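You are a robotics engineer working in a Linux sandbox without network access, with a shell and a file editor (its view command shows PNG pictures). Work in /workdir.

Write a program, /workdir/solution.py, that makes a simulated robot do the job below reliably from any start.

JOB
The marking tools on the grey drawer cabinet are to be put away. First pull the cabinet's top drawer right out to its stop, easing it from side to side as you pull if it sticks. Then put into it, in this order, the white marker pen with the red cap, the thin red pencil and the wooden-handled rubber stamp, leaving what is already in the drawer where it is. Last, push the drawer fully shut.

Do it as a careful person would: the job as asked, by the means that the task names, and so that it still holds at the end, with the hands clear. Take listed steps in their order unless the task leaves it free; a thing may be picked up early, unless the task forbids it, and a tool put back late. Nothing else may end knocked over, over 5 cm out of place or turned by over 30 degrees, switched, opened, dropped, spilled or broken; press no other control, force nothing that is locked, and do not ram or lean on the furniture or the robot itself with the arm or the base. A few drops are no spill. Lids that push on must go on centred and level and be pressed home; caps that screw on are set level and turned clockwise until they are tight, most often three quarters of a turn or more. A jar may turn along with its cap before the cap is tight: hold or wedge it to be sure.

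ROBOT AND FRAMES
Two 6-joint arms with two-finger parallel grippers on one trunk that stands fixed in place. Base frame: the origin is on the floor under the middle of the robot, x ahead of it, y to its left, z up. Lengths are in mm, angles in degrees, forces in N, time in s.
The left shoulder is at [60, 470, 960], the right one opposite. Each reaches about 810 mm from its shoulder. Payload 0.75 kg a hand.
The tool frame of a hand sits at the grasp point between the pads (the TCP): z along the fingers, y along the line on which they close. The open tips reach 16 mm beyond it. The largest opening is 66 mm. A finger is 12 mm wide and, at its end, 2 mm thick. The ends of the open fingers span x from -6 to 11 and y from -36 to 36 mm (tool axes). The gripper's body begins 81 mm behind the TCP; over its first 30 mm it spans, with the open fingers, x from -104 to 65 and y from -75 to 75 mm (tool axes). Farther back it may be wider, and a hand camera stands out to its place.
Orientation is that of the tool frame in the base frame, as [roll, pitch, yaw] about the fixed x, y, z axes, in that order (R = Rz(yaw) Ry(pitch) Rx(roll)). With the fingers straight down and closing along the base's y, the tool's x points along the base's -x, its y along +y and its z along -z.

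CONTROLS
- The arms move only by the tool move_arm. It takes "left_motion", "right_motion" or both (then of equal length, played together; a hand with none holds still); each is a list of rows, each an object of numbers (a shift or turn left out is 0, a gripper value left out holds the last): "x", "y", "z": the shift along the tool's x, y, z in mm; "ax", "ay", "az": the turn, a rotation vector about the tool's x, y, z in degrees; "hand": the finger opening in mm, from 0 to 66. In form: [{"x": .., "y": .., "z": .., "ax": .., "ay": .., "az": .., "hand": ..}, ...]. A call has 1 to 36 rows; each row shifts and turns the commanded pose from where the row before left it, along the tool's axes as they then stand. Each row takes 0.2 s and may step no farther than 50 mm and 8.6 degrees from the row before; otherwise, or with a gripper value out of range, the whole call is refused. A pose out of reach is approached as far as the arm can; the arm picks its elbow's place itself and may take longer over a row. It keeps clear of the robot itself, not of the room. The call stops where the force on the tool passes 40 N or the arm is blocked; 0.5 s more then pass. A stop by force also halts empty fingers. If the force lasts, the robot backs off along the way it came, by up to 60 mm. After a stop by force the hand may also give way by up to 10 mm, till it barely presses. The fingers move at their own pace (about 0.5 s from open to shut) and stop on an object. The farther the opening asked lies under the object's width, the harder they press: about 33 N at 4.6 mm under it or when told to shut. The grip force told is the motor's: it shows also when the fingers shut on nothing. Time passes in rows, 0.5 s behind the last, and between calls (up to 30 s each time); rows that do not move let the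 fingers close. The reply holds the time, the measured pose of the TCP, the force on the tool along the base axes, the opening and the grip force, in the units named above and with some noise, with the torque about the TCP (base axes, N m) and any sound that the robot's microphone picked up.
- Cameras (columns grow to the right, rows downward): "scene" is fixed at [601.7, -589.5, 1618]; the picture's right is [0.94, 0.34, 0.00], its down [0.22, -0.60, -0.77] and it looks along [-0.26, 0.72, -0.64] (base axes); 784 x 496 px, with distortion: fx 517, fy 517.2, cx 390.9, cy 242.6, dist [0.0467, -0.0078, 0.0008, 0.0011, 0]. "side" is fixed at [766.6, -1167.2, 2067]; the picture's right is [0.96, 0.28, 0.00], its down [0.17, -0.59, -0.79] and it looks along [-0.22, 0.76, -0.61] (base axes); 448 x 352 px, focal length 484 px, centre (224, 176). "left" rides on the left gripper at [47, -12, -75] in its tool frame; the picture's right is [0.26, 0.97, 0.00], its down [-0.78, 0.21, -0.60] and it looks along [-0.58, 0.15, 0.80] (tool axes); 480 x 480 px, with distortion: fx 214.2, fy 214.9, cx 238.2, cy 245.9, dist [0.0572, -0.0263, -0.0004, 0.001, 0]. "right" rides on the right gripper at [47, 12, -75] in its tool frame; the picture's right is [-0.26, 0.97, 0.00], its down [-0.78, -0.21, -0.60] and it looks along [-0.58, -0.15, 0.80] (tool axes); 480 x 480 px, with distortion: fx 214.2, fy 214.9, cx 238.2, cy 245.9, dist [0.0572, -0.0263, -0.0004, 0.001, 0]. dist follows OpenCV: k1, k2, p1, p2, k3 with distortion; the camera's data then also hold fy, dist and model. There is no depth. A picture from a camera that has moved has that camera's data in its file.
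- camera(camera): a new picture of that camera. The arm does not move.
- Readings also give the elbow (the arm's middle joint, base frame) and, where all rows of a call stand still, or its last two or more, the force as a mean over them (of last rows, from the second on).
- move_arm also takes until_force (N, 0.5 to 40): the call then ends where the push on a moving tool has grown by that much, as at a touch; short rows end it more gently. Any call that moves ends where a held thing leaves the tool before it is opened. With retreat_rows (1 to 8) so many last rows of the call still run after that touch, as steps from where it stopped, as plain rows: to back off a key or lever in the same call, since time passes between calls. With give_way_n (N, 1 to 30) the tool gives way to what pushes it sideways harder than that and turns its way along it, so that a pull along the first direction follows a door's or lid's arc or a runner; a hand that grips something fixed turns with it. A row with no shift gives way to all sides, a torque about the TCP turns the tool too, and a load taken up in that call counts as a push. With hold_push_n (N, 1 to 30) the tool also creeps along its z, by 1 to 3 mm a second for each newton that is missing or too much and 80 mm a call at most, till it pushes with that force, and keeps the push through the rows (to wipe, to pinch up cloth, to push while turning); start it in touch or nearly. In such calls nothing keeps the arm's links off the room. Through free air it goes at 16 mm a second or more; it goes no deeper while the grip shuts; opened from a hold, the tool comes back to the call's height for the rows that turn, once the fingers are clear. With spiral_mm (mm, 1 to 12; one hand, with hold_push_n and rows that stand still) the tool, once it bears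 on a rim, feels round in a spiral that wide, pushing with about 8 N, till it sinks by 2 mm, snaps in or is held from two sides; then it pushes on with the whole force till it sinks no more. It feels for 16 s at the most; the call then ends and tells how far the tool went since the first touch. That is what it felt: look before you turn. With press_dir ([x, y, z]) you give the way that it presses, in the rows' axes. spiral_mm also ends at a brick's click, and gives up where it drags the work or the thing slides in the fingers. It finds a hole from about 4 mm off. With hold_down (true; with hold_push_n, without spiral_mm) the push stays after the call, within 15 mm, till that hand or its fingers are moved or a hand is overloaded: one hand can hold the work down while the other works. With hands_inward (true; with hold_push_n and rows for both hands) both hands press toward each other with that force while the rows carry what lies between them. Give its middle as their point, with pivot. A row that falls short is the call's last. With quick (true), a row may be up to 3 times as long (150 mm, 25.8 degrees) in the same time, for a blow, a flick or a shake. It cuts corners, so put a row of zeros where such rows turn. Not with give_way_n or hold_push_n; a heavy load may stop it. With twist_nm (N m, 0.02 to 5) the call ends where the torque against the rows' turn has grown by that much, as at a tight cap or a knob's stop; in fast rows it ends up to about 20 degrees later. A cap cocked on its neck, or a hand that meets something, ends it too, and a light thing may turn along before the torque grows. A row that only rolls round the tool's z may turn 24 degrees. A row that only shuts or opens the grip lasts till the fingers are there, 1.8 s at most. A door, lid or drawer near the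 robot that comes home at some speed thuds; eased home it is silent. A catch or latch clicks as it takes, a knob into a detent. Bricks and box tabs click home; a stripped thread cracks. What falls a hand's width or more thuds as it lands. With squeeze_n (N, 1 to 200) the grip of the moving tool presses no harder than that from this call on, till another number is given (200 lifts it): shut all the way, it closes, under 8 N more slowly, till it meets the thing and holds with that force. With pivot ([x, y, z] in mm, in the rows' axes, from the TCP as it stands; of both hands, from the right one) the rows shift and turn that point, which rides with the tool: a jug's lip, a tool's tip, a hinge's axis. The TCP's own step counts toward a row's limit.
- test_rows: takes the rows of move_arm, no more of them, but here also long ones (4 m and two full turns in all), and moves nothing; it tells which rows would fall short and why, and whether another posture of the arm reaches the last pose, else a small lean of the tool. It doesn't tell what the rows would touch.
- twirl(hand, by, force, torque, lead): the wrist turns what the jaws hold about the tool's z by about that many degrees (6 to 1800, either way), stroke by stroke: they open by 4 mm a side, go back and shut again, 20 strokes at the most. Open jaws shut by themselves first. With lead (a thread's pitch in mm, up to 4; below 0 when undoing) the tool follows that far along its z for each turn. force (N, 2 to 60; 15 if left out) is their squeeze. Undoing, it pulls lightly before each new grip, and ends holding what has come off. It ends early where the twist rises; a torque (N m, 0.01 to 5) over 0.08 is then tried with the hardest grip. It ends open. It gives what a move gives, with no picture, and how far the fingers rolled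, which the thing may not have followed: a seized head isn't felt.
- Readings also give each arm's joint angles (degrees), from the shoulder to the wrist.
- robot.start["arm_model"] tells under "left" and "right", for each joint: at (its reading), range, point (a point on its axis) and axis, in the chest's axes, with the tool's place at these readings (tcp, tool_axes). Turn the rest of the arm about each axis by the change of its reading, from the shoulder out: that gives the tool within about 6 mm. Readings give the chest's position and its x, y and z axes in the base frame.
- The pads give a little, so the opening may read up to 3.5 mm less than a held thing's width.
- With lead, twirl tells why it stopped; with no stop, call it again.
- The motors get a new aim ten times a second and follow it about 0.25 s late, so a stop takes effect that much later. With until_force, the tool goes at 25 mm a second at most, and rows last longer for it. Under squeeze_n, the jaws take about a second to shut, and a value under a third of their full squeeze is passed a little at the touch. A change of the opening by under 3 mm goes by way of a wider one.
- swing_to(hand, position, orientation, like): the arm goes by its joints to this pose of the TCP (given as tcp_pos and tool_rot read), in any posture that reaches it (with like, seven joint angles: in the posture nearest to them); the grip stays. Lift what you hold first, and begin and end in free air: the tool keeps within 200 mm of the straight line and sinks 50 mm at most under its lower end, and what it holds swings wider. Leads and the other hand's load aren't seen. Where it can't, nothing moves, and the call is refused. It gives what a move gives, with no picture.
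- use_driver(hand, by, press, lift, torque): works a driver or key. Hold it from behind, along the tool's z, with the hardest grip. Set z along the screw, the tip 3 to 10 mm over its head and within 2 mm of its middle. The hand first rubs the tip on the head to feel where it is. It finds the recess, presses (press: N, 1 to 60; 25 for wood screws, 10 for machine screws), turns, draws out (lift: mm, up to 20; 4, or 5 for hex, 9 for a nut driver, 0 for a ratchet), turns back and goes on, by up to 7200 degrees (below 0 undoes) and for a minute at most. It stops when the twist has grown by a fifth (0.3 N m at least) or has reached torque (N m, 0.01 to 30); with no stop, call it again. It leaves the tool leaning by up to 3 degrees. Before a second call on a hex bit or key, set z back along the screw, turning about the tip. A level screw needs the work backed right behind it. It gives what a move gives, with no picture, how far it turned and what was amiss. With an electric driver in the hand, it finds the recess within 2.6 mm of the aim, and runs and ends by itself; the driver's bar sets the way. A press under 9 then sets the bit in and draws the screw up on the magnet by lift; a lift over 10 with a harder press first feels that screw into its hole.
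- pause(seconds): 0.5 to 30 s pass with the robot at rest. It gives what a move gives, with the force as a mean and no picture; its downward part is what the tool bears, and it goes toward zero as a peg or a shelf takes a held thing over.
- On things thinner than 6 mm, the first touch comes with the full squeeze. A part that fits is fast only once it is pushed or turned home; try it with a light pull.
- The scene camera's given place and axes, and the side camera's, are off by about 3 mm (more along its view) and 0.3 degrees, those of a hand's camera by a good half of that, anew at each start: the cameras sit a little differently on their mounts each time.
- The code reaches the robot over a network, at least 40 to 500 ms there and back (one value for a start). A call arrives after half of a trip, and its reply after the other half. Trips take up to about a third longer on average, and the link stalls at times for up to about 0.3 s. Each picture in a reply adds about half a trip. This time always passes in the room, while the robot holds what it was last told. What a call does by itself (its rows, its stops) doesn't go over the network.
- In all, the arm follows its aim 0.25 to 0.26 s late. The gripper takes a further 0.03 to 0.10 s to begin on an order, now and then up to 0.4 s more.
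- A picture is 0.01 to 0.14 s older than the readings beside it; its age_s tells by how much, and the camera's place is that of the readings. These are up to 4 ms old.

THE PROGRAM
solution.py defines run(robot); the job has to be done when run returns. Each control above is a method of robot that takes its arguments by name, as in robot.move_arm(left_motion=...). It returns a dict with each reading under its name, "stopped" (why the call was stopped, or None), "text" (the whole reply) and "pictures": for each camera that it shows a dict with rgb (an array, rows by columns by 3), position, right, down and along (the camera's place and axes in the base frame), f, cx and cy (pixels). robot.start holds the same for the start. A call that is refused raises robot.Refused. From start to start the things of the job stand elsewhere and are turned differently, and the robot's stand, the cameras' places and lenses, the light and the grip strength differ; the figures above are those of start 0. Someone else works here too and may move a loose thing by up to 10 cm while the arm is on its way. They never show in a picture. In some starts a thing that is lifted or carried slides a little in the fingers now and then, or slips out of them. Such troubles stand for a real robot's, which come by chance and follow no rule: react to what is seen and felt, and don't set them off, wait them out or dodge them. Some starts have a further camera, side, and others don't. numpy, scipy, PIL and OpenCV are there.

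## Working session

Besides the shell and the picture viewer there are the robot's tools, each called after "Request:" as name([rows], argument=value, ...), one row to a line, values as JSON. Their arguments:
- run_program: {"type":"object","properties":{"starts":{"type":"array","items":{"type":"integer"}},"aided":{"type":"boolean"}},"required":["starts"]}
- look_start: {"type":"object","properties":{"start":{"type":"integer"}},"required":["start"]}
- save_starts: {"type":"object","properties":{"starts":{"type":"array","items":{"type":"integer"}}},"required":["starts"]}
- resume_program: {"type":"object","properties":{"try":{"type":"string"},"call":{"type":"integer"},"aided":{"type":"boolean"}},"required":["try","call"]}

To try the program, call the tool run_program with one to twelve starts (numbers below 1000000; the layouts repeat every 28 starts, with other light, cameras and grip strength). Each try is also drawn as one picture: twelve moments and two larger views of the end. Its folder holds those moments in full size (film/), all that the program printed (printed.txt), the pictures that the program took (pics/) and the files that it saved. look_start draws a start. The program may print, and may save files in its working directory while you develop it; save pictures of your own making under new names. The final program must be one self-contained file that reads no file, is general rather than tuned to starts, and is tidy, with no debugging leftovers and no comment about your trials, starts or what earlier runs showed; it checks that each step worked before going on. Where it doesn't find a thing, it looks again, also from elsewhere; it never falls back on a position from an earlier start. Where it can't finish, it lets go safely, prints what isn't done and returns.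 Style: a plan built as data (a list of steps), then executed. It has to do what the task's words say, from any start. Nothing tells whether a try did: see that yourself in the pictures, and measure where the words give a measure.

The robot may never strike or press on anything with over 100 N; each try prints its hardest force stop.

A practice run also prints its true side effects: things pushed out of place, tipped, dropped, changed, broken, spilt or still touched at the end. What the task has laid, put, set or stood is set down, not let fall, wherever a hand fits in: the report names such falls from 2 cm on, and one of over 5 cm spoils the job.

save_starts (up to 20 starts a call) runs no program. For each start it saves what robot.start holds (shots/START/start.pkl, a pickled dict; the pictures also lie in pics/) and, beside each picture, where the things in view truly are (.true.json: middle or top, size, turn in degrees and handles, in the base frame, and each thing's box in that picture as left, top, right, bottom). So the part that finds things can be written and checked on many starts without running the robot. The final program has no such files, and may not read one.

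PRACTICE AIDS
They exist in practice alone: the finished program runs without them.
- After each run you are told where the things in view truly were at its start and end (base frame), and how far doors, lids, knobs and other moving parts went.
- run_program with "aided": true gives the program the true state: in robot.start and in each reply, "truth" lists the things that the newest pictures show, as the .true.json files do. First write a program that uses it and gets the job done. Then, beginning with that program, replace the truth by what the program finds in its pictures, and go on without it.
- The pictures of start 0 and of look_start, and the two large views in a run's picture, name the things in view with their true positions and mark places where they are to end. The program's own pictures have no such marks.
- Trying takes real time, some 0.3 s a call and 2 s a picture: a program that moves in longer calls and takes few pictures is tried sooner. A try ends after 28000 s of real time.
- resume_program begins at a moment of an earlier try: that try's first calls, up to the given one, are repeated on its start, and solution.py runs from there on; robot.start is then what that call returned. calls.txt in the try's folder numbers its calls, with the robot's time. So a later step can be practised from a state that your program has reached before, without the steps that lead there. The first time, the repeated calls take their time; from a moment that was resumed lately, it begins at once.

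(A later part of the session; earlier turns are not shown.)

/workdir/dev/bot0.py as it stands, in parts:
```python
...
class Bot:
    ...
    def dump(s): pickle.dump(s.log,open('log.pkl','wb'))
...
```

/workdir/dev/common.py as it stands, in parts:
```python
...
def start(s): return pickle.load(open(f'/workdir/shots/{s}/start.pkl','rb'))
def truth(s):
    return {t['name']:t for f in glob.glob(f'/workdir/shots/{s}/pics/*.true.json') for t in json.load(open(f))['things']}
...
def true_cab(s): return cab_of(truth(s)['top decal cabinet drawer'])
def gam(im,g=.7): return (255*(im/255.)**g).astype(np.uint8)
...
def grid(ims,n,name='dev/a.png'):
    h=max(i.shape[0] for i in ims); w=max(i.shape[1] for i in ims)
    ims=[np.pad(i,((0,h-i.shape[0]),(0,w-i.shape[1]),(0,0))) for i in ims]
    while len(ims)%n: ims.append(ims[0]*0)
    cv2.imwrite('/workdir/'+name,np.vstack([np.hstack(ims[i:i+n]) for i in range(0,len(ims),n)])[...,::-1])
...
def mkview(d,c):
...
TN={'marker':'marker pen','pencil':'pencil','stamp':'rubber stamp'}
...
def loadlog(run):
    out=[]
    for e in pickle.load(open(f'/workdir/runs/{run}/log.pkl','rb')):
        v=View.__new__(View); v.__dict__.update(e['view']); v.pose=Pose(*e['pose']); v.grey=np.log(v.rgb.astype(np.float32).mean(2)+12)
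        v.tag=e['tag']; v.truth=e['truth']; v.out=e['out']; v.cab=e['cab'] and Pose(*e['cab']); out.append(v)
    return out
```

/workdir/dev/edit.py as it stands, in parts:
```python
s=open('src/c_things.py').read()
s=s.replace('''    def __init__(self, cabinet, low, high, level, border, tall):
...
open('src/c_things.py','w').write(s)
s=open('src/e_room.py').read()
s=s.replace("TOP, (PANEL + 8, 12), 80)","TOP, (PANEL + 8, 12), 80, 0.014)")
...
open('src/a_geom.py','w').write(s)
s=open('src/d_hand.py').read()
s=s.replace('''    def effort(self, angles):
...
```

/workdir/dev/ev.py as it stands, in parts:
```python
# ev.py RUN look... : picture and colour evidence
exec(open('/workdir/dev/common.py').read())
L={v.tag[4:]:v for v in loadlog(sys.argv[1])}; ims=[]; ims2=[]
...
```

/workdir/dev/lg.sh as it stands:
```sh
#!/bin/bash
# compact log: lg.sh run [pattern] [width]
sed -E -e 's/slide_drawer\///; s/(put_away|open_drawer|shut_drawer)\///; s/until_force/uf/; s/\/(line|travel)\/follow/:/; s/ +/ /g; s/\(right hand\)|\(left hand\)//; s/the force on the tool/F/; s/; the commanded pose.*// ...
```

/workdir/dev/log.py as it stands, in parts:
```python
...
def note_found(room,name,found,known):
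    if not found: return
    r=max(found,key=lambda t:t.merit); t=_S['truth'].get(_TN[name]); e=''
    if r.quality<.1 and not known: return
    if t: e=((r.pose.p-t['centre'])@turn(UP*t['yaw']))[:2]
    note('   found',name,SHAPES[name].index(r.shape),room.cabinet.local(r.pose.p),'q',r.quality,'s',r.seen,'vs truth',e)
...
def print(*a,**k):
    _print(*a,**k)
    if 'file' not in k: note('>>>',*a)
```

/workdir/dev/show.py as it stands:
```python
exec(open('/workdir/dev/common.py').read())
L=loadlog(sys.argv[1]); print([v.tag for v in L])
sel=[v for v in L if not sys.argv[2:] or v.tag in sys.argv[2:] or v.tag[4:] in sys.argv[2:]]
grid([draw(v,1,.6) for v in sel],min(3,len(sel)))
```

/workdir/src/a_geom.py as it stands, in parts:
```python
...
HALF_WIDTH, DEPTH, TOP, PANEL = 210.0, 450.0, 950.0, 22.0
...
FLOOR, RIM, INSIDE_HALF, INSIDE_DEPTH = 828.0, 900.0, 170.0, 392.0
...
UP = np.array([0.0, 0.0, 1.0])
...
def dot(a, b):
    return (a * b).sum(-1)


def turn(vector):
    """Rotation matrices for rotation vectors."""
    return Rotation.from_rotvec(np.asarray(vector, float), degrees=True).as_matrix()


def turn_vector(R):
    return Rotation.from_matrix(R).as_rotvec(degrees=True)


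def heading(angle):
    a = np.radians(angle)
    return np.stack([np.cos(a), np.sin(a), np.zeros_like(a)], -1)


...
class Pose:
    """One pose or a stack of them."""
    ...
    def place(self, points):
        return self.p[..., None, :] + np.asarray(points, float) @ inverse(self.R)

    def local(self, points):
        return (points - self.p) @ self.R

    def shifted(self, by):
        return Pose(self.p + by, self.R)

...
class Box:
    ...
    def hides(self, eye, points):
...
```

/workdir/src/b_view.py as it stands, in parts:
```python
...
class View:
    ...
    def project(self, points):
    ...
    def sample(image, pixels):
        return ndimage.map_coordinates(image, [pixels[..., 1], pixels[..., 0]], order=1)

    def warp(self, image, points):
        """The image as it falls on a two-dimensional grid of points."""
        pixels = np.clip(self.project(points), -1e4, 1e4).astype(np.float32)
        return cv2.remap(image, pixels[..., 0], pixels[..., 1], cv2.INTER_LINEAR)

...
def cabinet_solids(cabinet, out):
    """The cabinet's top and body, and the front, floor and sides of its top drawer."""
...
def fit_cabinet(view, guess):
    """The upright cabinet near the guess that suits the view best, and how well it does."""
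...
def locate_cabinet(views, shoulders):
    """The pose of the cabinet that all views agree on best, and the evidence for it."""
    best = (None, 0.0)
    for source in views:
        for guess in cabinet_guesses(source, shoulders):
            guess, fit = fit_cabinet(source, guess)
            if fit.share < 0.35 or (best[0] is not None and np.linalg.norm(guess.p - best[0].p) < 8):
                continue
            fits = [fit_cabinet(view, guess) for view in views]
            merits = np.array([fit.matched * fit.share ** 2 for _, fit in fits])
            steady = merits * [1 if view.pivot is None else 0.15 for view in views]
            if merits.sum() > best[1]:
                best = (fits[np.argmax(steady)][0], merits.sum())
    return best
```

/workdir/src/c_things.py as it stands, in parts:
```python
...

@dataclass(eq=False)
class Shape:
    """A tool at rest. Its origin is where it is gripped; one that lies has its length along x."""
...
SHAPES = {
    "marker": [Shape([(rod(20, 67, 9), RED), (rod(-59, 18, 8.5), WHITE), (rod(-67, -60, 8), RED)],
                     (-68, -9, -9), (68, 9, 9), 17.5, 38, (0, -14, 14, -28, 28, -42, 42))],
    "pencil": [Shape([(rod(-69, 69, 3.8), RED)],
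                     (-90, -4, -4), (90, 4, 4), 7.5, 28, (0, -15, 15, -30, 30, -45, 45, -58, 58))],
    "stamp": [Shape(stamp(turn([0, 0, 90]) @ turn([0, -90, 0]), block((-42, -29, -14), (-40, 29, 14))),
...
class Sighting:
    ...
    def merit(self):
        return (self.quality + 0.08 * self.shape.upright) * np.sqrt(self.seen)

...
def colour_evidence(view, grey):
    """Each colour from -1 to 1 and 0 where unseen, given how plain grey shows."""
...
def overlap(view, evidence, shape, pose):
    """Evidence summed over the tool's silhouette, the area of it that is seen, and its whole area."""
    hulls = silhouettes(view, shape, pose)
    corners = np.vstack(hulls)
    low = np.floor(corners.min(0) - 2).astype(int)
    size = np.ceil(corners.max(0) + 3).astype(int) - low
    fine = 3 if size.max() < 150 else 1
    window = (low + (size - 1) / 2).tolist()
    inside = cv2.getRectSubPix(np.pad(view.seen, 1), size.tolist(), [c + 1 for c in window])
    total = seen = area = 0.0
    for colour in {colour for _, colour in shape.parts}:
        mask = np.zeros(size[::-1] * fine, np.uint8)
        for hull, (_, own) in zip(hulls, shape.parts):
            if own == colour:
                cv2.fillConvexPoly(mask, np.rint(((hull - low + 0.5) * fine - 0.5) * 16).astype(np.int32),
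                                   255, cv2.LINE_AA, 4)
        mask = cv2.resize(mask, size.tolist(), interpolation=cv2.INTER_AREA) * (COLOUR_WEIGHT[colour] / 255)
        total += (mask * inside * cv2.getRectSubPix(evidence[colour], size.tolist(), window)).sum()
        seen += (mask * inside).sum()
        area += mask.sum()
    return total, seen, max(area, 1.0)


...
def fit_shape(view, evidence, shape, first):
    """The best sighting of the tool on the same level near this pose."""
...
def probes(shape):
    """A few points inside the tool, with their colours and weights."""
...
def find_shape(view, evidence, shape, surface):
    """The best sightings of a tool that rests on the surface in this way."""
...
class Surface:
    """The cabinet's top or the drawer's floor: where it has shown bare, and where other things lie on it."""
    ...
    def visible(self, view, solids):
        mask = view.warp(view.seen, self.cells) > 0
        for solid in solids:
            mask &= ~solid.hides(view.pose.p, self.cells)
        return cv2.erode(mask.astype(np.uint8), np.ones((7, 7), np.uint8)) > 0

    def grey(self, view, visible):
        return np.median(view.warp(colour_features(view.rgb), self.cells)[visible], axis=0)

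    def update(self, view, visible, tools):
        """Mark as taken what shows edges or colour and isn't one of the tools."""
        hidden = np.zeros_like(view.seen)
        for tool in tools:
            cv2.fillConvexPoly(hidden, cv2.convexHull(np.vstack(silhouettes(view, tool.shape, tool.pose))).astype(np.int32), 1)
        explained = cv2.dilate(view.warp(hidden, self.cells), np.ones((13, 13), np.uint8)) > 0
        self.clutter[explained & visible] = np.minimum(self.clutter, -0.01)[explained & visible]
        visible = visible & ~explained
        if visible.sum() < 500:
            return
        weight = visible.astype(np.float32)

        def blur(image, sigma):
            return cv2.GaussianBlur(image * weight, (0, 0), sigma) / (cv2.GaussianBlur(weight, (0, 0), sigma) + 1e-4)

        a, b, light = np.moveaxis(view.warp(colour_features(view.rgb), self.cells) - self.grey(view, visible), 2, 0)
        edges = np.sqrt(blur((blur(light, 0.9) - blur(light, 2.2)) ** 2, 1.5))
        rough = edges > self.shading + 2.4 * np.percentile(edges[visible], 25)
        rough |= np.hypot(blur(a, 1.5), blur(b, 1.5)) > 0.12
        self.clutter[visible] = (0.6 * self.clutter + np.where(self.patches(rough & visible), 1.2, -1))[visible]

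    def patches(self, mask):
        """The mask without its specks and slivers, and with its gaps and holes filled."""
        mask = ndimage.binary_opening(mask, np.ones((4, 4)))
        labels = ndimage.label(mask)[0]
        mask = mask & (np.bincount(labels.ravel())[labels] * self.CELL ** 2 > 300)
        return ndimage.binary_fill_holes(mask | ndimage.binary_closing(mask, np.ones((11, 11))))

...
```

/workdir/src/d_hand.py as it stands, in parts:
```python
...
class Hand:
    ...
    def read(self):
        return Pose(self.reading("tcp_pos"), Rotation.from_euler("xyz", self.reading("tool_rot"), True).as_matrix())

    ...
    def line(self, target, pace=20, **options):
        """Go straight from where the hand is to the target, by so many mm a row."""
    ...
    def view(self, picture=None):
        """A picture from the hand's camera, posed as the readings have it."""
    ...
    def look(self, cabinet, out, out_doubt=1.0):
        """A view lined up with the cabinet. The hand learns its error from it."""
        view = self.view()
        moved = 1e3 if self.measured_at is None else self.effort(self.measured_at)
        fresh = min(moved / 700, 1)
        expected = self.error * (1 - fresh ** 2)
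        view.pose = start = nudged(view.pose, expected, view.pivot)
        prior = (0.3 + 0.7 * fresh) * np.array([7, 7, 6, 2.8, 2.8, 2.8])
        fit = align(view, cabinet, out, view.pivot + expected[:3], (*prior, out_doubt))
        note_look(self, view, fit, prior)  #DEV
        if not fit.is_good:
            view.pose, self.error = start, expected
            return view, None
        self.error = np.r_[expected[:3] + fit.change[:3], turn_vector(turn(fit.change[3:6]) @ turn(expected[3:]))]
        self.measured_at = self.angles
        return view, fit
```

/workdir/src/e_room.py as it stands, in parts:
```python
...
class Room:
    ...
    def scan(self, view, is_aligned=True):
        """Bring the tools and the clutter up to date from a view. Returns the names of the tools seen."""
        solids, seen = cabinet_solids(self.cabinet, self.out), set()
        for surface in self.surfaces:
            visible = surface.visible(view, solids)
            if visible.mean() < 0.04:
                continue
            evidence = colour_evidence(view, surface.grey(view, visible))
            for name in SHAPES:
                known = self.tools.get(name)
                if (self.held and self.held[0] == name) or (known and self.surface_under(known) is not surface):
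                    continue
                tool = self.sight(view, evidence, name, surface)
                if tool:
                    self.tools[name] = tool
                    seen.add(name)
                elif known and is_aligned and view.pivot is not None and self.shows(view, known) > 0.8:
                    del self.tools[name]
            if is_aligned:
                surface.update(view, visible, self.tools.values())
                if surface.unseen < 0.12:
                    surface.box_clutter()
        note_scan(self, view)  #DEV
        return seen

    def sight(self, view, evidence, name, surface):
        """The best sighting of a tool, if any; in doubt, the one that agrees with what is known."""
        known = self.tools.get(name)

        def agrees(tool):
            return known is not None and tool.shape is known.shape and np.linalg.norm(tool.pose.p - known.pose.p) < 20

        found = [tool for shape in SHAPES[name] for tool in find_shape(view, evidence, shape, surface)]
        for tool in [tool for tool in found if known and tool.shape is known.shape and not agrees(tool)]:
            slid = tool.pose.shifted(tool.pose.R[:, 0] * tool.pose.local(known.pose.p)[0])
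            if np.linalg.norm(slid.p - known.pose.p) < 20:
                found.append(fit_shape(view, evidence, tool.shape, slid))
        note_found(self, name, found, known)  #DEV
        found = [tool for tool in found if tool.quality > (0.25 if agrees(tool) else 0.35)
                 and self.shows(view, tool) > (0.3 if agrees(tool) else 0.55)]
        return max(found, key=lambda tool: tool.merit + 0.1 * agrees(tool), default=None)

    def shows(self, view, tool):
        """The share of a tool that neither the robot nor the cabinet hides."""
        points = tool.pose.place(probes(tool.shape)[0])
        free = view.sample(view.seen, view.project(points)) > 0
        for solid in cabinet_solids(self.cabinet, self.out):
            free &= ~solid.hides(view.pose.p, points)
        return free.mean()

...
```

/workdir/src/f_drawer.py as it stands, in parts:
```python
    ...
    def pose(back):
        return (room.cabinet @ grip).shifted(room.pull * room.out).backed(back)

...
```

View /workdir/dev/a.png

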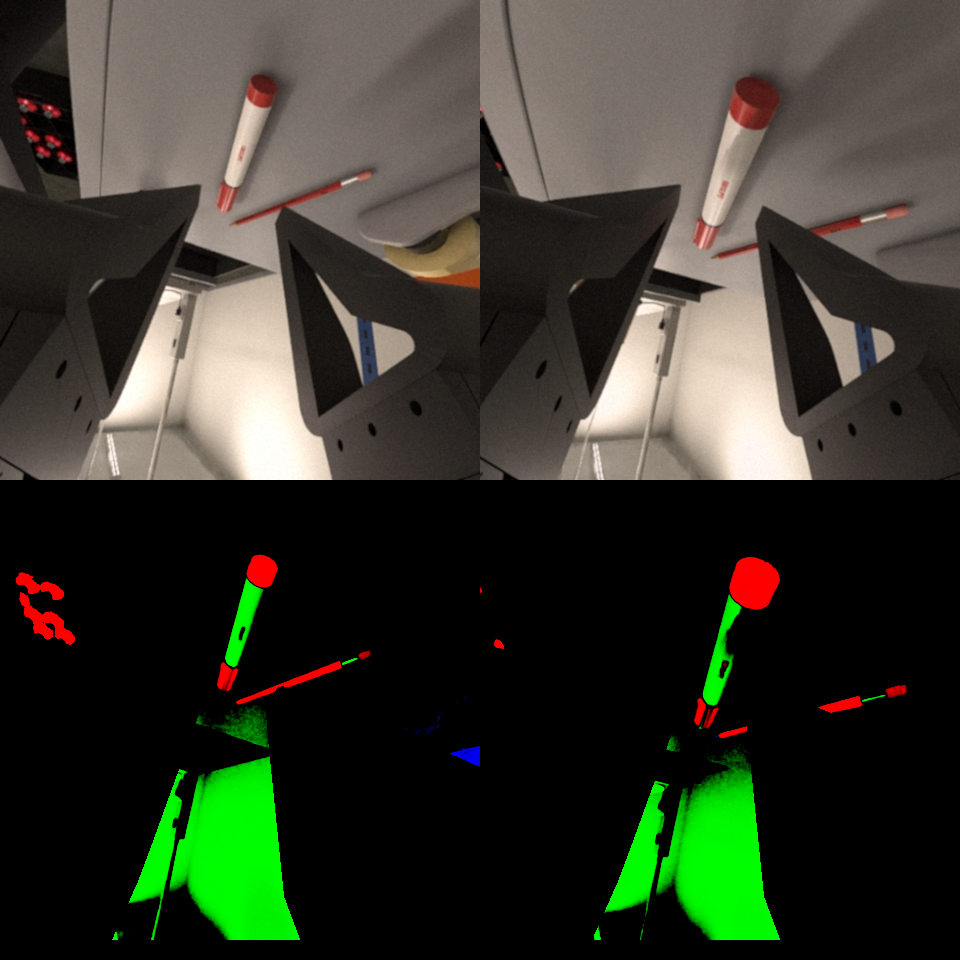

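```bash
cd /workdir; cat > dev/t18.py <<'EOF'
exec(open('/workdir/dev/common.py').read())
ims=[]
for run,k in (('014_start6',11),('014_start6',2),('014_start37',13),('014_start5',None),('014_start4',None),('014_start3',None)):
    raw=pickle.load(open(f'/workdir/runs/{run}/log.pkl','rb')); L=loadlog(run)
    if k is None: k=[int(v.tag[4:]) for v,e in zip(L,raw) if v.pivot is not None and 'marker' in e.get('tools',{}) and np.linalg.norm(v.pivot-e['tools']['marker'][1])<130][0]
    v=[v for v in L if v.tag==f'look{k}'][0]; e=raw[L.index(v)]; _,p,R=e['tools']['marker']; P=Pose(p,R)
    x,y=np.meshgrid(np.arange(-100,100,.25),np.arange(-22,22,.25)); im=gam(v.warp(v.rgb,P.place(np.dstack([x,y,0*x]))),.8)
    for t in (-67,-60,19,67): cv2.line(im,(int((t+100)*4),0),(int((t+100)*4),30),(0,255,0))
    cv2.putText(im,f'{run} {k}',(4,170),0,.5,(255,255,0)); ims.append(im)
grid(ims,1)
EOF
python dev/t18.py; python - <<'EOF'
exec(open('/workdir/dev/common.py').read())
for n in range(28):
    T=truth(n); print(n,[T[k]['size'] for k in TN.values()])
EOF
```

```text
0 [[135.0, 20.0, 18.0], [172.0, 8.0, 8.0], [60.0, 30.0, 77.0]]
1 [[135.0, 20.0, 18.0], [172.0, 8.0, 8.0], [60.0, 30.0, 77.0]]
2 [[135.0, 20.0, 18.0], [172.0, 8.0, 8.0], [60.0, 30.0, 77.0]]
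3 [[135.0, 20.0, 18.0], [172.0, 8.0, 8.0], [60.0, 30.0, 77.0]]
4 [[135.0, 20.0, 18.0], [172.0, 8.0, 8.0], [60.0, 30.0, 77.0]]
5 [[135.0, 20.0, 18.0], [172.0, 8.0, 8.0], [60.0, 30.0, 77.0]]
6 [[135.0, 20.0, 18.0], [172.0, 8.0, 8.0], [60.0, 30.0, 77.0]]
7 [[135.0, 20.0, 18.0], [172.0, 8.0, 8.0], [60.0, 30.0, 77.0]]
8 [[135.0, 20.0, 18.0], [172.0, 8.0, 8.0], [60.0, 30.0, 77.0]]
9 [[135.0, 20.0, 18.0], [172.0, 8.0, 8.0], [60.0, 30.0, 77.0]]
10 [[135.0, 20.0, 18.0], [172.0, 8.0, 8.0], [60.0, 30.0, 77.0]]
11 [[135.0, 20.0, 18.0], [172.0, 8.0, 8.0], [60.0, 30.0, 77.0]]
12 [[135.0, 20.0, 18.0], [172.0, 8.0, 8.0], [60.0, 30.0, 77.0]]
13 [[135.0, 20.0, 18.0], [172.0, 8.0, 8.0], [60.0, 30.0, 77.0]]
14 [[135.0, 20.0, 18.0], [172.0, 8.0, 8.0], [60.0, 30.0, 77.0]]
15 [[135.0, 20.0, 18.0], [172.0, 8.0, 8.0], [60.0, 30.0, 77.0]]
16 [[135.0, 20.0, 18.0], [172.0, 8.0, 8.0], [60.0, 30.0, 77.0]]
17 [[135.0, 20.0, 18.0], [172.0, 8.0, 8.0], [60.0, 30.0, 77.0]]
18 [[135.0, 20.0, 18.0], [172.0, 8.0, 8.0], [60.0, 30.0, 77.0]]
19 [[135.0, 20.0, 18.0], [172.0, 8.0, 8.0], [60.0, 30.0, 77.0]]
20 [[135.0, 20.0, 18.0], [172.0, 8.0, 8.0], [60.0, 30.0, 77.0]]
21 [[135.0, 20.0, 18.0], [172.0, 8.0, 8.0], [60.0, 30.0, 77.0]]
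22 [[135.0, 20.0, 18.0], [172.0, 8.0, 8.0], [60.0, 30.0, 77.0]]
23 [[135.0, 20.0, 18.0], [172.0, 8.0, 8.0], [60.0, 30.0, 77.0]]
24 [[135.0, 20.0, 18.0], [172.0, 8.0, 8.0], [60.0, 30.0, 77.0]]
25 [[135.0, 20.0, 18.0], [172.0, 8.0, 8.0], [60.0, 30.0, 77.0]]
26 [[135.0, 20.0, 18.0], [172.0, 8.0, 8.0], [60.0, 30.0, 77.0]]
27 [[135.0, 20.0, 18.0], [172.0, 8.0, 8.0], [60.0, 30.0, 77.0]]
```

View /workdir/dev/a.png

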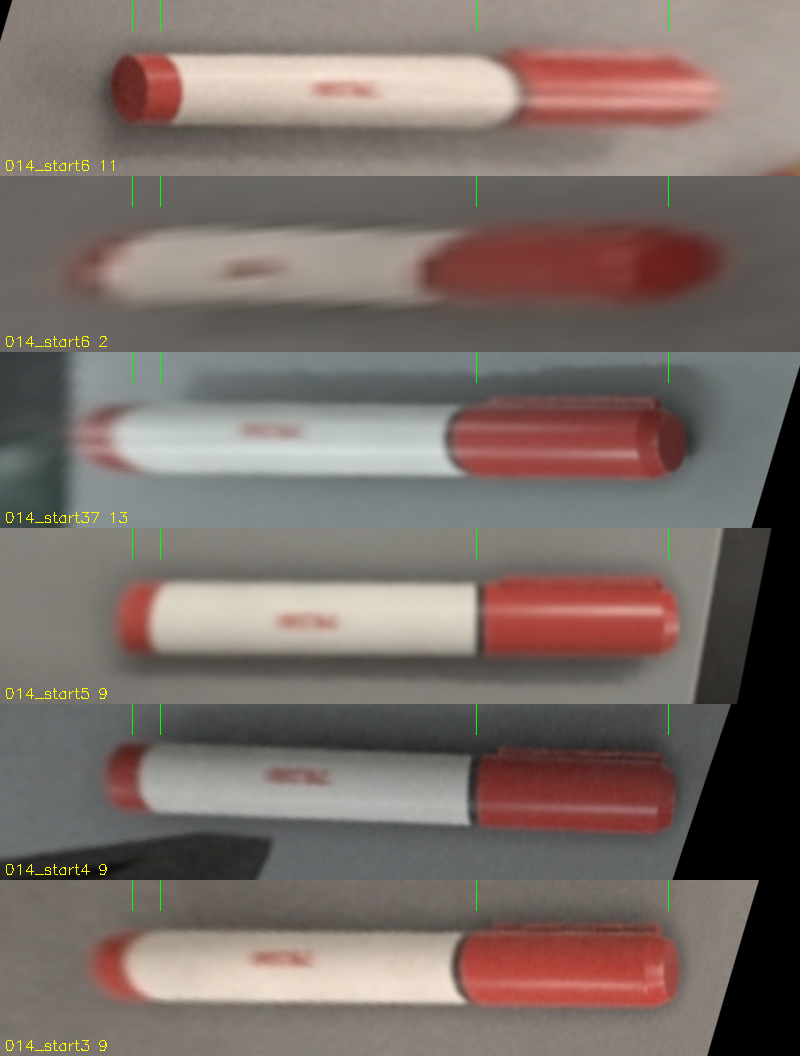

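```bash
cd /workdir; python - <<'EOF'
def sub(f,a,b):
    s=open(f).read(); assert s.count(a)==1,(f,a,s.count(a)); open(f,'w').write(s.replace(a,b))
sub('src/c_things.py','''    total = seen = area = 0.0
    for colour in {colour for _, colour in shape.parts}:
        mask = np.zeros(size[::-1] * fine, np.uint8)
        for hull, (_, own) in zip(hulls, shape.parts):
            if own == colour:
                cv2.fillConvexPoly(mask, np.rint(((hull - low + 0.5) * fine - 0.5) * 16).astype(np.int32),
                                   255, cv2.LINE_AA, 4)
''','''    eye = pose.local(view.pose.p)
    far_to_near = np.argsort([-np.linalg.norm(points.mean(0) - eye) for points, _ in shape.parts])
    total = seen = area = 0.0
    for colour in {colour for _, colour in shape.parts}:
        mask = np.zeros(size[::-1] * fine, np.uint8)
        for k in far_to_near:
            hull = np.rint(((hulls[k] - low + 0.5) * fine - 0.5) * 16).astype(np.int32)
            cv2.fillConvexPoly(mask, hull, 255 * (shape.parts[k][1] == colour), cv2.LINE_AA, 4)
''')
EOF
cat > dev/t19.py <<'EOF'
# statistics of true / false sightings on logged looks
exec(open('/workdir/dev/common.py').read())
rows=[]
for run in sys.argv[2:]:
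    for v in loadlog(run):
        if v.cab is None: continue
        C=v.cab; S=[Surface(C,(-HALF_WIDTH,0),(HALF_WIDTH,DEPTH),TOP,(30,12),80,.014)]
        if v.out>350: S.append(Surface(C,(-INSIDE_HALF,-350),(INSIDE_HALF,0),FLOOR,(6,6),45,.028))
        sol=cabinet_solids(C,v.out)
        for s in S:
            vis=s.visible(v,sol)
            if vis.mean()<.04: continue
            e=colour_evidence(v,s.grey(v,vis))
            for n in SHAPES:
                t=v.truth.get(TN[n])
                if not t: continue
                for k,sh in enumerate(SHAPES[n]):
                    for f in find_shape(v,e,sh,s):
                        pts=f.pose.place(probes(sh)[0]); free=v.sample(v.seen,v.project(pts))>0
                        for b in sol: free&=~b.hides(v.pose.p,pts)
                        c=np.array(t['centre']); d=f.pose.p-c
                        if n=='stamp': ok=k==0 and np.linalg.norm(d[:2])<25 and abs(d[2]-24)<12
                        else:
                            dd=d@turn(UP*t['yaw']); ok=abs(dd[1])<11 and abs(dd[0])<60 and abs(d[2])<8 and abs(f.pose.R[:,0]@heading(t['yaw']))>.97
                        rows.append((run[4:],v.tag,'fix' if v.pivot is None else 'hand',s.level,n,k,ok,f.quality,f.seen,free.mean(),C.local(f.pose.p).round()))
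pickle.dump(rows,open(sys.argv[1],'wb'))
EOF
(python dev/t19.py dev/s1.pkl 011_start0 011_start11 013_start2 013_start17 013_start25 &  python dev/t19.py dev/s2.pkl 014_start9 014_start37 014_start3 014_start4 014_start5 014_start6; wait)
cat > dev/t20.py <<'EOF'
import pickle,numpy as np,collections
R=pickle.load(open('/workdir/dev/s1.pkl','rb'))+pickle.load(open('/workdir/dev/s2.pkl','rb'))
best={}
for r in R:
    if r[6] and r[9]>.55: 
        k=r[:5]
        if k not in best or r[7]>best[k][7]: best[k]=r
for n in('marker','pencil','stamp'):
    for c in('fix','hand'):
        q=[r[7] for r in best.values() if r[4]==n and r[2]==c]; print('true',n,c,len(q),np.percentile(q,[0,5,15,50]).round(2))
print('low true'); [print('  ',r[:2],r[3:6],np.round(r[7:10],2)) for r in best.values() if r[7]<.5 and r[2]=='hand']
F=sorted([r for r in R if not r[6] and r[9]>.55 and r[7]>.3],key=lambda r:-r[7])
alone=[r for r in F if r[:5] not in best or best[r[:5]][7]<r[7]]
print('false',len(F),len(alone)); [print('  ',r[:6],np.round(r[7:10],2),r[10]) for r in alone[:25]]
EOF
python dev/t20.py
```

```text
true marker fix 47 [0.49 0.58 0.62 0.74]
true marker hand 58 [0.36 0.57 0.72 0.84]
true pencil fix 36 [0.15 0.18 0.28 0.59]
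true pencil hand 56 [0.51 0.67 0.78 0.91]
true stamp fix 46 [0.44 0.58 0.65 0.75]
true stamp hand 41 [0.57 0.73 0.8  0.88]
low true
   ('start17', 'look5') (950.0, 'marker', 0) [0.36 1.   1.  ]
   ('start6', 'look12') (950.0, 'marker', 0) [0.46 1.   1.  ]
   ('start6', 'look15') (950.0, 'marker', 0) [0.46 1.   1.  ]
false 134 33
   ('start37', 'look15', 'hand', 828.0, 'pencil', 0) [0.94 0.97 1.  ] [   2. -185.  832.]
   ('start25', 'look15', 'hand', 950.0, 'pencil', 0) [0.92 1.   1.  ] [-111.  342.  954.]
   ('start25', 'look15', 'hand', 950.0, 'pencil', 0) [0.92 1.   1.  ] [-111.  342.  954.]
   ('start37', 'look21', 'hand', 828.0, 'pencil', 0) [0.92 0.95 1.  ] [  44. -117.  832.]
   ('start37', 'look15', 'hand', 828.0, 'pencil', 0) [0.92 0.92 1.  ] [  -1. -183.  832.]
   ('start37', 'look21', 'hand', 828.0, 'pencil', 0) [0.92 0.95 1.  ] [  43. -117.  832.]
   ('start17', 'look5', 'hand', 950.0, 'pencil', 0) [0.9 1.  1. ] [ 34. -30. 954.]
   ('start17', 'look5', 'hand', 950.0, 'pencil', 0) [0.89 1.   1.  ] [ 34. -30. 954.]
   ('start37', 'look13', 'hand', 950.0, 'pencil', 0) [0.88 0.55 0.69] [-151.  150.  954.]
   ('start37', 'look3', 'hand', 950.0, 'pencil', 0) [0.87 1.   1.  ] [-151.  148.  954.]
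   ('start37', 'look3', 'hand', 950.0, 'pencil', 0) [0.87 1.   1.  ] [-152.  148.  954.]
   ('start37', 'look3', 'hand', 950.0, 'marker', 0) [0.87 0.88 0.75] [-50.  97. 959.]
   ('start37', 'look3', 'hand', 950.0, 'marker', 0) [0.87 0.88 0.75] [-50.  97. 959.]
   ('start11', 'look21', 'hand', 828.0, 'marker', 0) [0.79 0.55 0.56] [ -53. -107.  837.]
   ('start11', 'look21', 'hand', 828.0, 'marker', 0) [0.79 0.56 0.56] [ -53. -107.  837.]
   ('start37', 'look13', 'hand', 950.0, 'pencil', 0) [0.72 0.7  0.85] [-165.  139.  954.]
   ('start9', 'look15', 'hand', 828.0, 'marker', 0) [0.68 0.16 0.62] [-102. -128.  837.]
   ('start37', 'look10', 'fix', 950.0, 'marker', 0) [0.64 1.   1.  ] [-50.  96. 959.]
   ('start37', 'look11', 'fix', 950.0, 'marker', 0) [0.64 1.   1.  ] [-50.  94. 959.]
   ('start37', 'look2', 'fix', 950.0, 'marker', 0) [0.64 1.   1.  ] [-50.  96. 959.]
   ('start37', 'look1', 'fix', 950.0, 'stamp', 1) [0.61 1.   1.  ] [-142.   99.  965.]
   ('start37', 'look11', 'fix', 950.0, 'stamp', 1) [0.61 1.   1.  ] [-142.  100.  965.]
   ('start37', 'look1', 'fix', 950.0, 'marker', 0) [0.61 1.   1.  ] [-50.  95. 959.]
   ('start0', 'look7', 'fix', 950.0, 'stamp', 1) [0.5 1.  1. ] [-188.  293.  965.]
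   ('start6', 'look22', 'hand', 828.0, 'marker', 0) [0.46 0.24 0.62] [ -52. -109.  837.]
```

```bash
cd /workdir; grep -h "^cabinet" runs/01[134]*/log.txt; dev/lg.sh 013_start17 'look5|look4' 200; dev/lg.sh 014_start37 '^ ?look' 170 | head -8; python dev/show.py 013_start17 4 5 6 >/dev/null; cp dev/a.png dev/b.png;  python dev/show.py 014_start37 1 2 3 > /dev/null; python -c "
import cv2,numpy as np
a=cv2.imread('/workdir/dev/a.png');b=cv2.imread('/workdir/dev/b.png');a=cv2.resize(a,(b.shape[1],int(a.shape[0]*b.shape[1]/a.shape[1])));cv2.imwrite('/workdir/dev/a.png',np.vstack([b,a]))"
```

```text
cabinet [496.9 187.4   0. ] 359.71
cabinet [554.8 181.2   0. ] 427.56
cabinet [430.4 769.2   0. ] 516.38
cabinet [500.3 190.9   0. ] 238.34
cabinet [507.6 192.4   0. ] 359.02
cabinet [600.6 181.9   0. ] 124.18
cabinet [496.2 190.8   0. ] 500.78
cabinet [589.1 200.7   0. ] 360.13
cabinet [450.1 188.    0. ] 483.08
cabinet [497.3 186.3   0. ] 349.34
cabinet [554.8 185.7   0. ] 541.54
cabinet [600.6 181.9   0. ] 124.18
 look4 l err [-8. 2.8 -7.5 -3.1 0.7 1.4] chg [-1.7 0.4 -0.2 0. 0.1 -0. 0.] sd [1.4 1. 0.4 0.2 0.2 0.2 4.] 177 0.65 0.0
 look5 l err [-9.7 3.2 -7.7 -3. 0.8 1.4] chg [-0.1 1.5 -1.5 -0.6 -0.2 -0.6 0.1] sd [1.5 1.6 0.9 0.2 0.1 0.3 1.1] 225 0.69 0.5
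 look3 l err [0. 0. 0. 0. 0. 0.] chg [-8.8 9.9 0.7 1.9 -1.7 -1.4 0.] sd [1.2 1.6 1. 0.2 0.2 0.1 1.] 118 0.61 0.0
 look4 l err [-8.8 9.9 0.7 1.9 -1.7 -1.4] chg [-1.4 0.4 7.8 1.6 -1.7 3.3 0.] sd [4.9 2.6 1. 0.3 0.3 0.7 4.] 78 0.28 0.0
 look5 l err [-4. 4.5 0.3 0.9 -0.8 -0.7] chg [-0.5 -1.9 7. 1.9 -1.3 -0.9 0.] sd [5.4 0.5 0.5 0.2 0.3 0.3 4.] 97 0.42 0.0
 look6 l err [-2.5 0.3 7.2 2.4 -1.7 -1.2] chg [0.3 1.6 0. 0. 0. -0.3 -1.1] sd [2.8 1.1 0.4 0.2 0.2 0.3 0.9] 119 0.46 0.56
 look7 r err [0. 0. 0. 0. 0. 0.] chg [-6.5 10.1 2.5 -0.3 -2.6 1.3 -1.3] sd [4.4 0.7 0.5 0.2 0.2 0.3 0.8] 219 0.71 0.94
 look8 r err [-6.5 10.1 2.5 -0.3 -2.6 1.3] chg [-0.8 1.5 0. -0.4 0.1 0.3 -0.2] sd [2.7 0.6 0.3 0.1 0.2 0.2 0.6] 176 0.6 0.78
 look9 r err [-7.1 11.2 2.4 -0.7 -2.4 1.5] chg [-2.3 3.3 0.4 0.3 -1.5 0.6 2.7] sd [3.9 1.6 0.3 0.1 0.1 0.4 1.6] 171 0.83 0.73
 look12 l err [-2.2 1.9 6.9 2.3 -1.6 -1.5] chg [-10.7 8.9 -6.9 1.7 -0.6 -0.9 0.] sd [1.3 0.3 0.6 0.1 0.3 0.1 0.9] 241 0.79 0.81
```

View /workdir/dev/a.png

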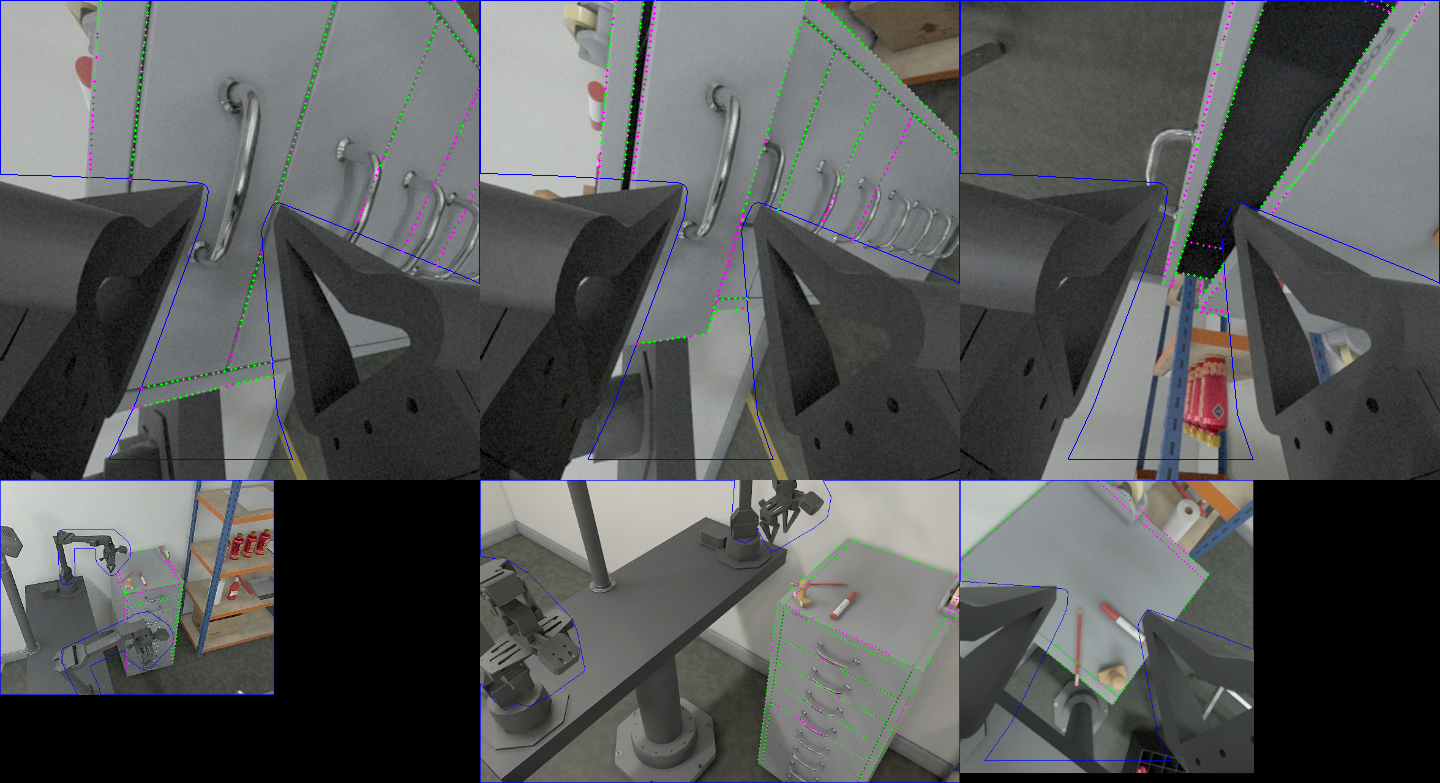

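```bash
cd /workdir; ls shots | wc -l; cat > dev/t21.py <<'EOF'
exec(open('/workdir/dev/common.py').read())
import os
rows=[]
for n in sorted(map(int,os.listdir('shots'))):
    d=start(n); C=true_cab(n)
    for c in d['pictures']:
        v=mkview(d,c); P,fit=fit_cabinet(v,C)
        mid=P.place([(0,DEPTH/2,0)])[0]-C.place([(0,DEPTH/2,0)])[0]
        rows.append((n,c,fit.matched,fit.share,*(P.p-C.p)[:2],turn_vector(P.R@C.R.T)[2],*np.sqrt(np.diag(fit.doubt))[:2]))
pickle.dump(rows,open('dev/cabs.pkl','wb'))
for c in('scene','side','left','right'):
    A=np.array([r[2:] for r in rows if r[1]==c and r[2]>40 and r[3]>.4]); print(c,len(A),'mean',A[:,2:5].mean(0),'rms',np.sqrt((A[:,2:5]**2).mean(0)),'max',np.abs(A[:,2:5]).max(0),'doubt',np.median(A[:,5:],0))
EOF
python dev/t21.py
```

```text
28
scene 28 mean [-0.6  0.3 -0. ] rms [4.5 4.7 0.2] max [15.2 14.1  0.6] doubt [0.6 1.1]
side 27 mean [-1.2  1.8  0. ] rms [3.4 5.1 0.1] max [ 6.8 10.7  0.3] doubt [1.9 2.7]
left 28 mean [-1.6 -7.  -0.2] rms [ 8.4 16.6  2.2] max [19.3 44.3  5.8] doubt [0.7 1.9]
right 9 mean [-3.2  2.1  0.2] rms [18.8 10.   1.5] max [42.8 17.6  3.3] doubt [7.2 8.3]
```

```bash
cd /workdir; python - <<'EOF'
def sub(f,a,b):
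    s=open(f).read(); assert s.count(a)==1,(f,a,s.count(a)); open(f,'w').write(s.replace(a,b))
def between(f,a,b,new):
    s=open(f).read(); i=s.index(a); j=s.index(b,i); open(f,'w').write(s[:i]+new+s[j:])
between('src/e_room.py','    def sight(','    def shows(','''    def sight(self, view, evidence, name, surface):
        """The best sighting of a tool: where it was, if the view bears that out, or where it shows clearly."""
        known, bar, again = self.tools.get(name), 0.35, []
        found = [tool for shape in SHAPES[name] for tool in find_shape(view, evidence, shape, surface)]
        if known and self.shows(view, known) > 0.1:
            slid = [tool.pose.shifted(tool.pose.R[:, 0] * tool.pose.local(known.pose.p)[0])
                    for tool in found if tool.shape is known.shape and tool.seen < 0.95]
            again = found + [fit_shape(view, evidence, known.shape, pose) for pose in (known.pose, *slid)]
            again = [tool for tool in again if tool.shape is known.shape and tool.quality > 0.3
                     and np.linalg.norm(tool.pose.p - known.pose.p) < 20]
        if known and self.shows(view, known) < 0.8:
            bar = 0.65
        note_found(self, name, found + again, known)  #DEV
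        found = [tool for tool in found if tool.quality > bar and self.shows(view, tool) > 0.55]
        best = max(found + again, key=lambda tool: tool.quality + tool.merit + 0.5 * (tool in again), default=None)
        return known if best and self.shows(view, best) < 0.3 else best

''')
sub('src/e_room.py','''                if tool:
                    self.tools[name] = tool
                    seen.add(name)
                elif known and is_aligned''','''                if tool and tool is not known:
                    self.tools[name] = tool
                    seen.add(name)
                elif known and not tool and is_aligned''')
sub('src/c_things.py','''@dataclass
class Sighting:''','''@dataclass(eq=False)
class Sighting:''')
sub('src/c_things.py','(self.quality + 0.08 * self.shape.upright)','(self.quality + 0.15 * self.shape.upright)')
sub('src/c_things.py','''        self.clutter[visible] = (0.6 * self.clutter + np.where(self.patches(rough & visible), 1.2, -1))[visible]
''','''        sharpness = view.lens[0, 0] * (view.pose.p[2] - self.level) / dot(*[self.cells - view.pose.p] * 2)
        trust = np.clip(sharpness / 0.45, 0.1, 1) ** 2
        taken = self.patches(rough & visible)
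        self.clutter[visible] += np.where(taken, 1.2 - 0.4 * self.clutter, trust * (-1 - 0.4 * self.clutter))[visible]
''')
sub('src/b_view.py','''            steady = merits * [1 if view.pivot is None else 0.15 for view in views]
            if merits.sum() > best[1]:
                best = (fits[np.argmax(steady)][0], merits.sum())
''','''            if merits.sum() > best[1]:
                weights = np.minimum(merits * [1 if view.pivot is None else 0.1 for view in views], 50) ** 3
                place = np.average([pose.p for pose, _ in fits], 0, weights)
                R = Rotation.from_matrix([pose.R for pose, _ in fits]).mean(weights).as_matrix()
                best = (Pose(place, R), merits.sum())
''')
sub('src/d_hand.py','np.array([7, 7, 6, 2.8, 2.8, 2.8])','np.array([8, 8, 6, 2.8, 2.8, 2.8])')
EOF
cat > dev/t22.py <<'EOF'
exec(open('/workdir/dev/common.py').read())
E=[]
for n in map(int,sys.argv[1:]):
    d=start(n); C=true_cab(n); P,m=locate_cabinet([mkview(d,c) for c in d['pictures']],np.array([l.shoulder for l in LK.values()]))
    E.append(np.linalg.norm(P.p-C.p)); print(n,round(E[-1],1),round(turn_vector(P.R@C.R.T)[2],2),round(m),end=' | ')
print()
EOF
(python dev/t22.py $(seq 0 13) & python dev/t22.py $(seq 14 27); wait)
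```

```text
14 5.1 0.01 397 | 15 5.5 0.14 525 | 16 0.8 0.23 294 | 17 0.8 -0.23 516 | 18 4.0 0.14 353 | 19 2.3 -0.19 377 | 20 1.1 0.01 347 | 21 4.2 0.04 275 | 22 9.3 0.08 586 | 23 2.6 -0.15 459 | 24 9.1 -0.04 461 | 25 1.7 -0.33 359 | 26 7.0 0.09 507 | 27 6.7 -0.37 301 | 
0 4.9 0.12 360 | 1 4.9 -0.1 121 | 2 3.1 -0.02 235 | 3 4.9 0.16 500 | 4 0.6 -0.05 483 | 5 2.9 -0.11 349 | 6 1.8 -0.13 542 | 7 3.8 0.12 493 | 8 13.0 0.56 351 | 9 3.2 -0.16 124 | 10 5.5 -0.05 397 | 11 5.6 -0.1 428 | 12 1.0 0.04 626 | 13 1.3 -0.05 377 | 
```

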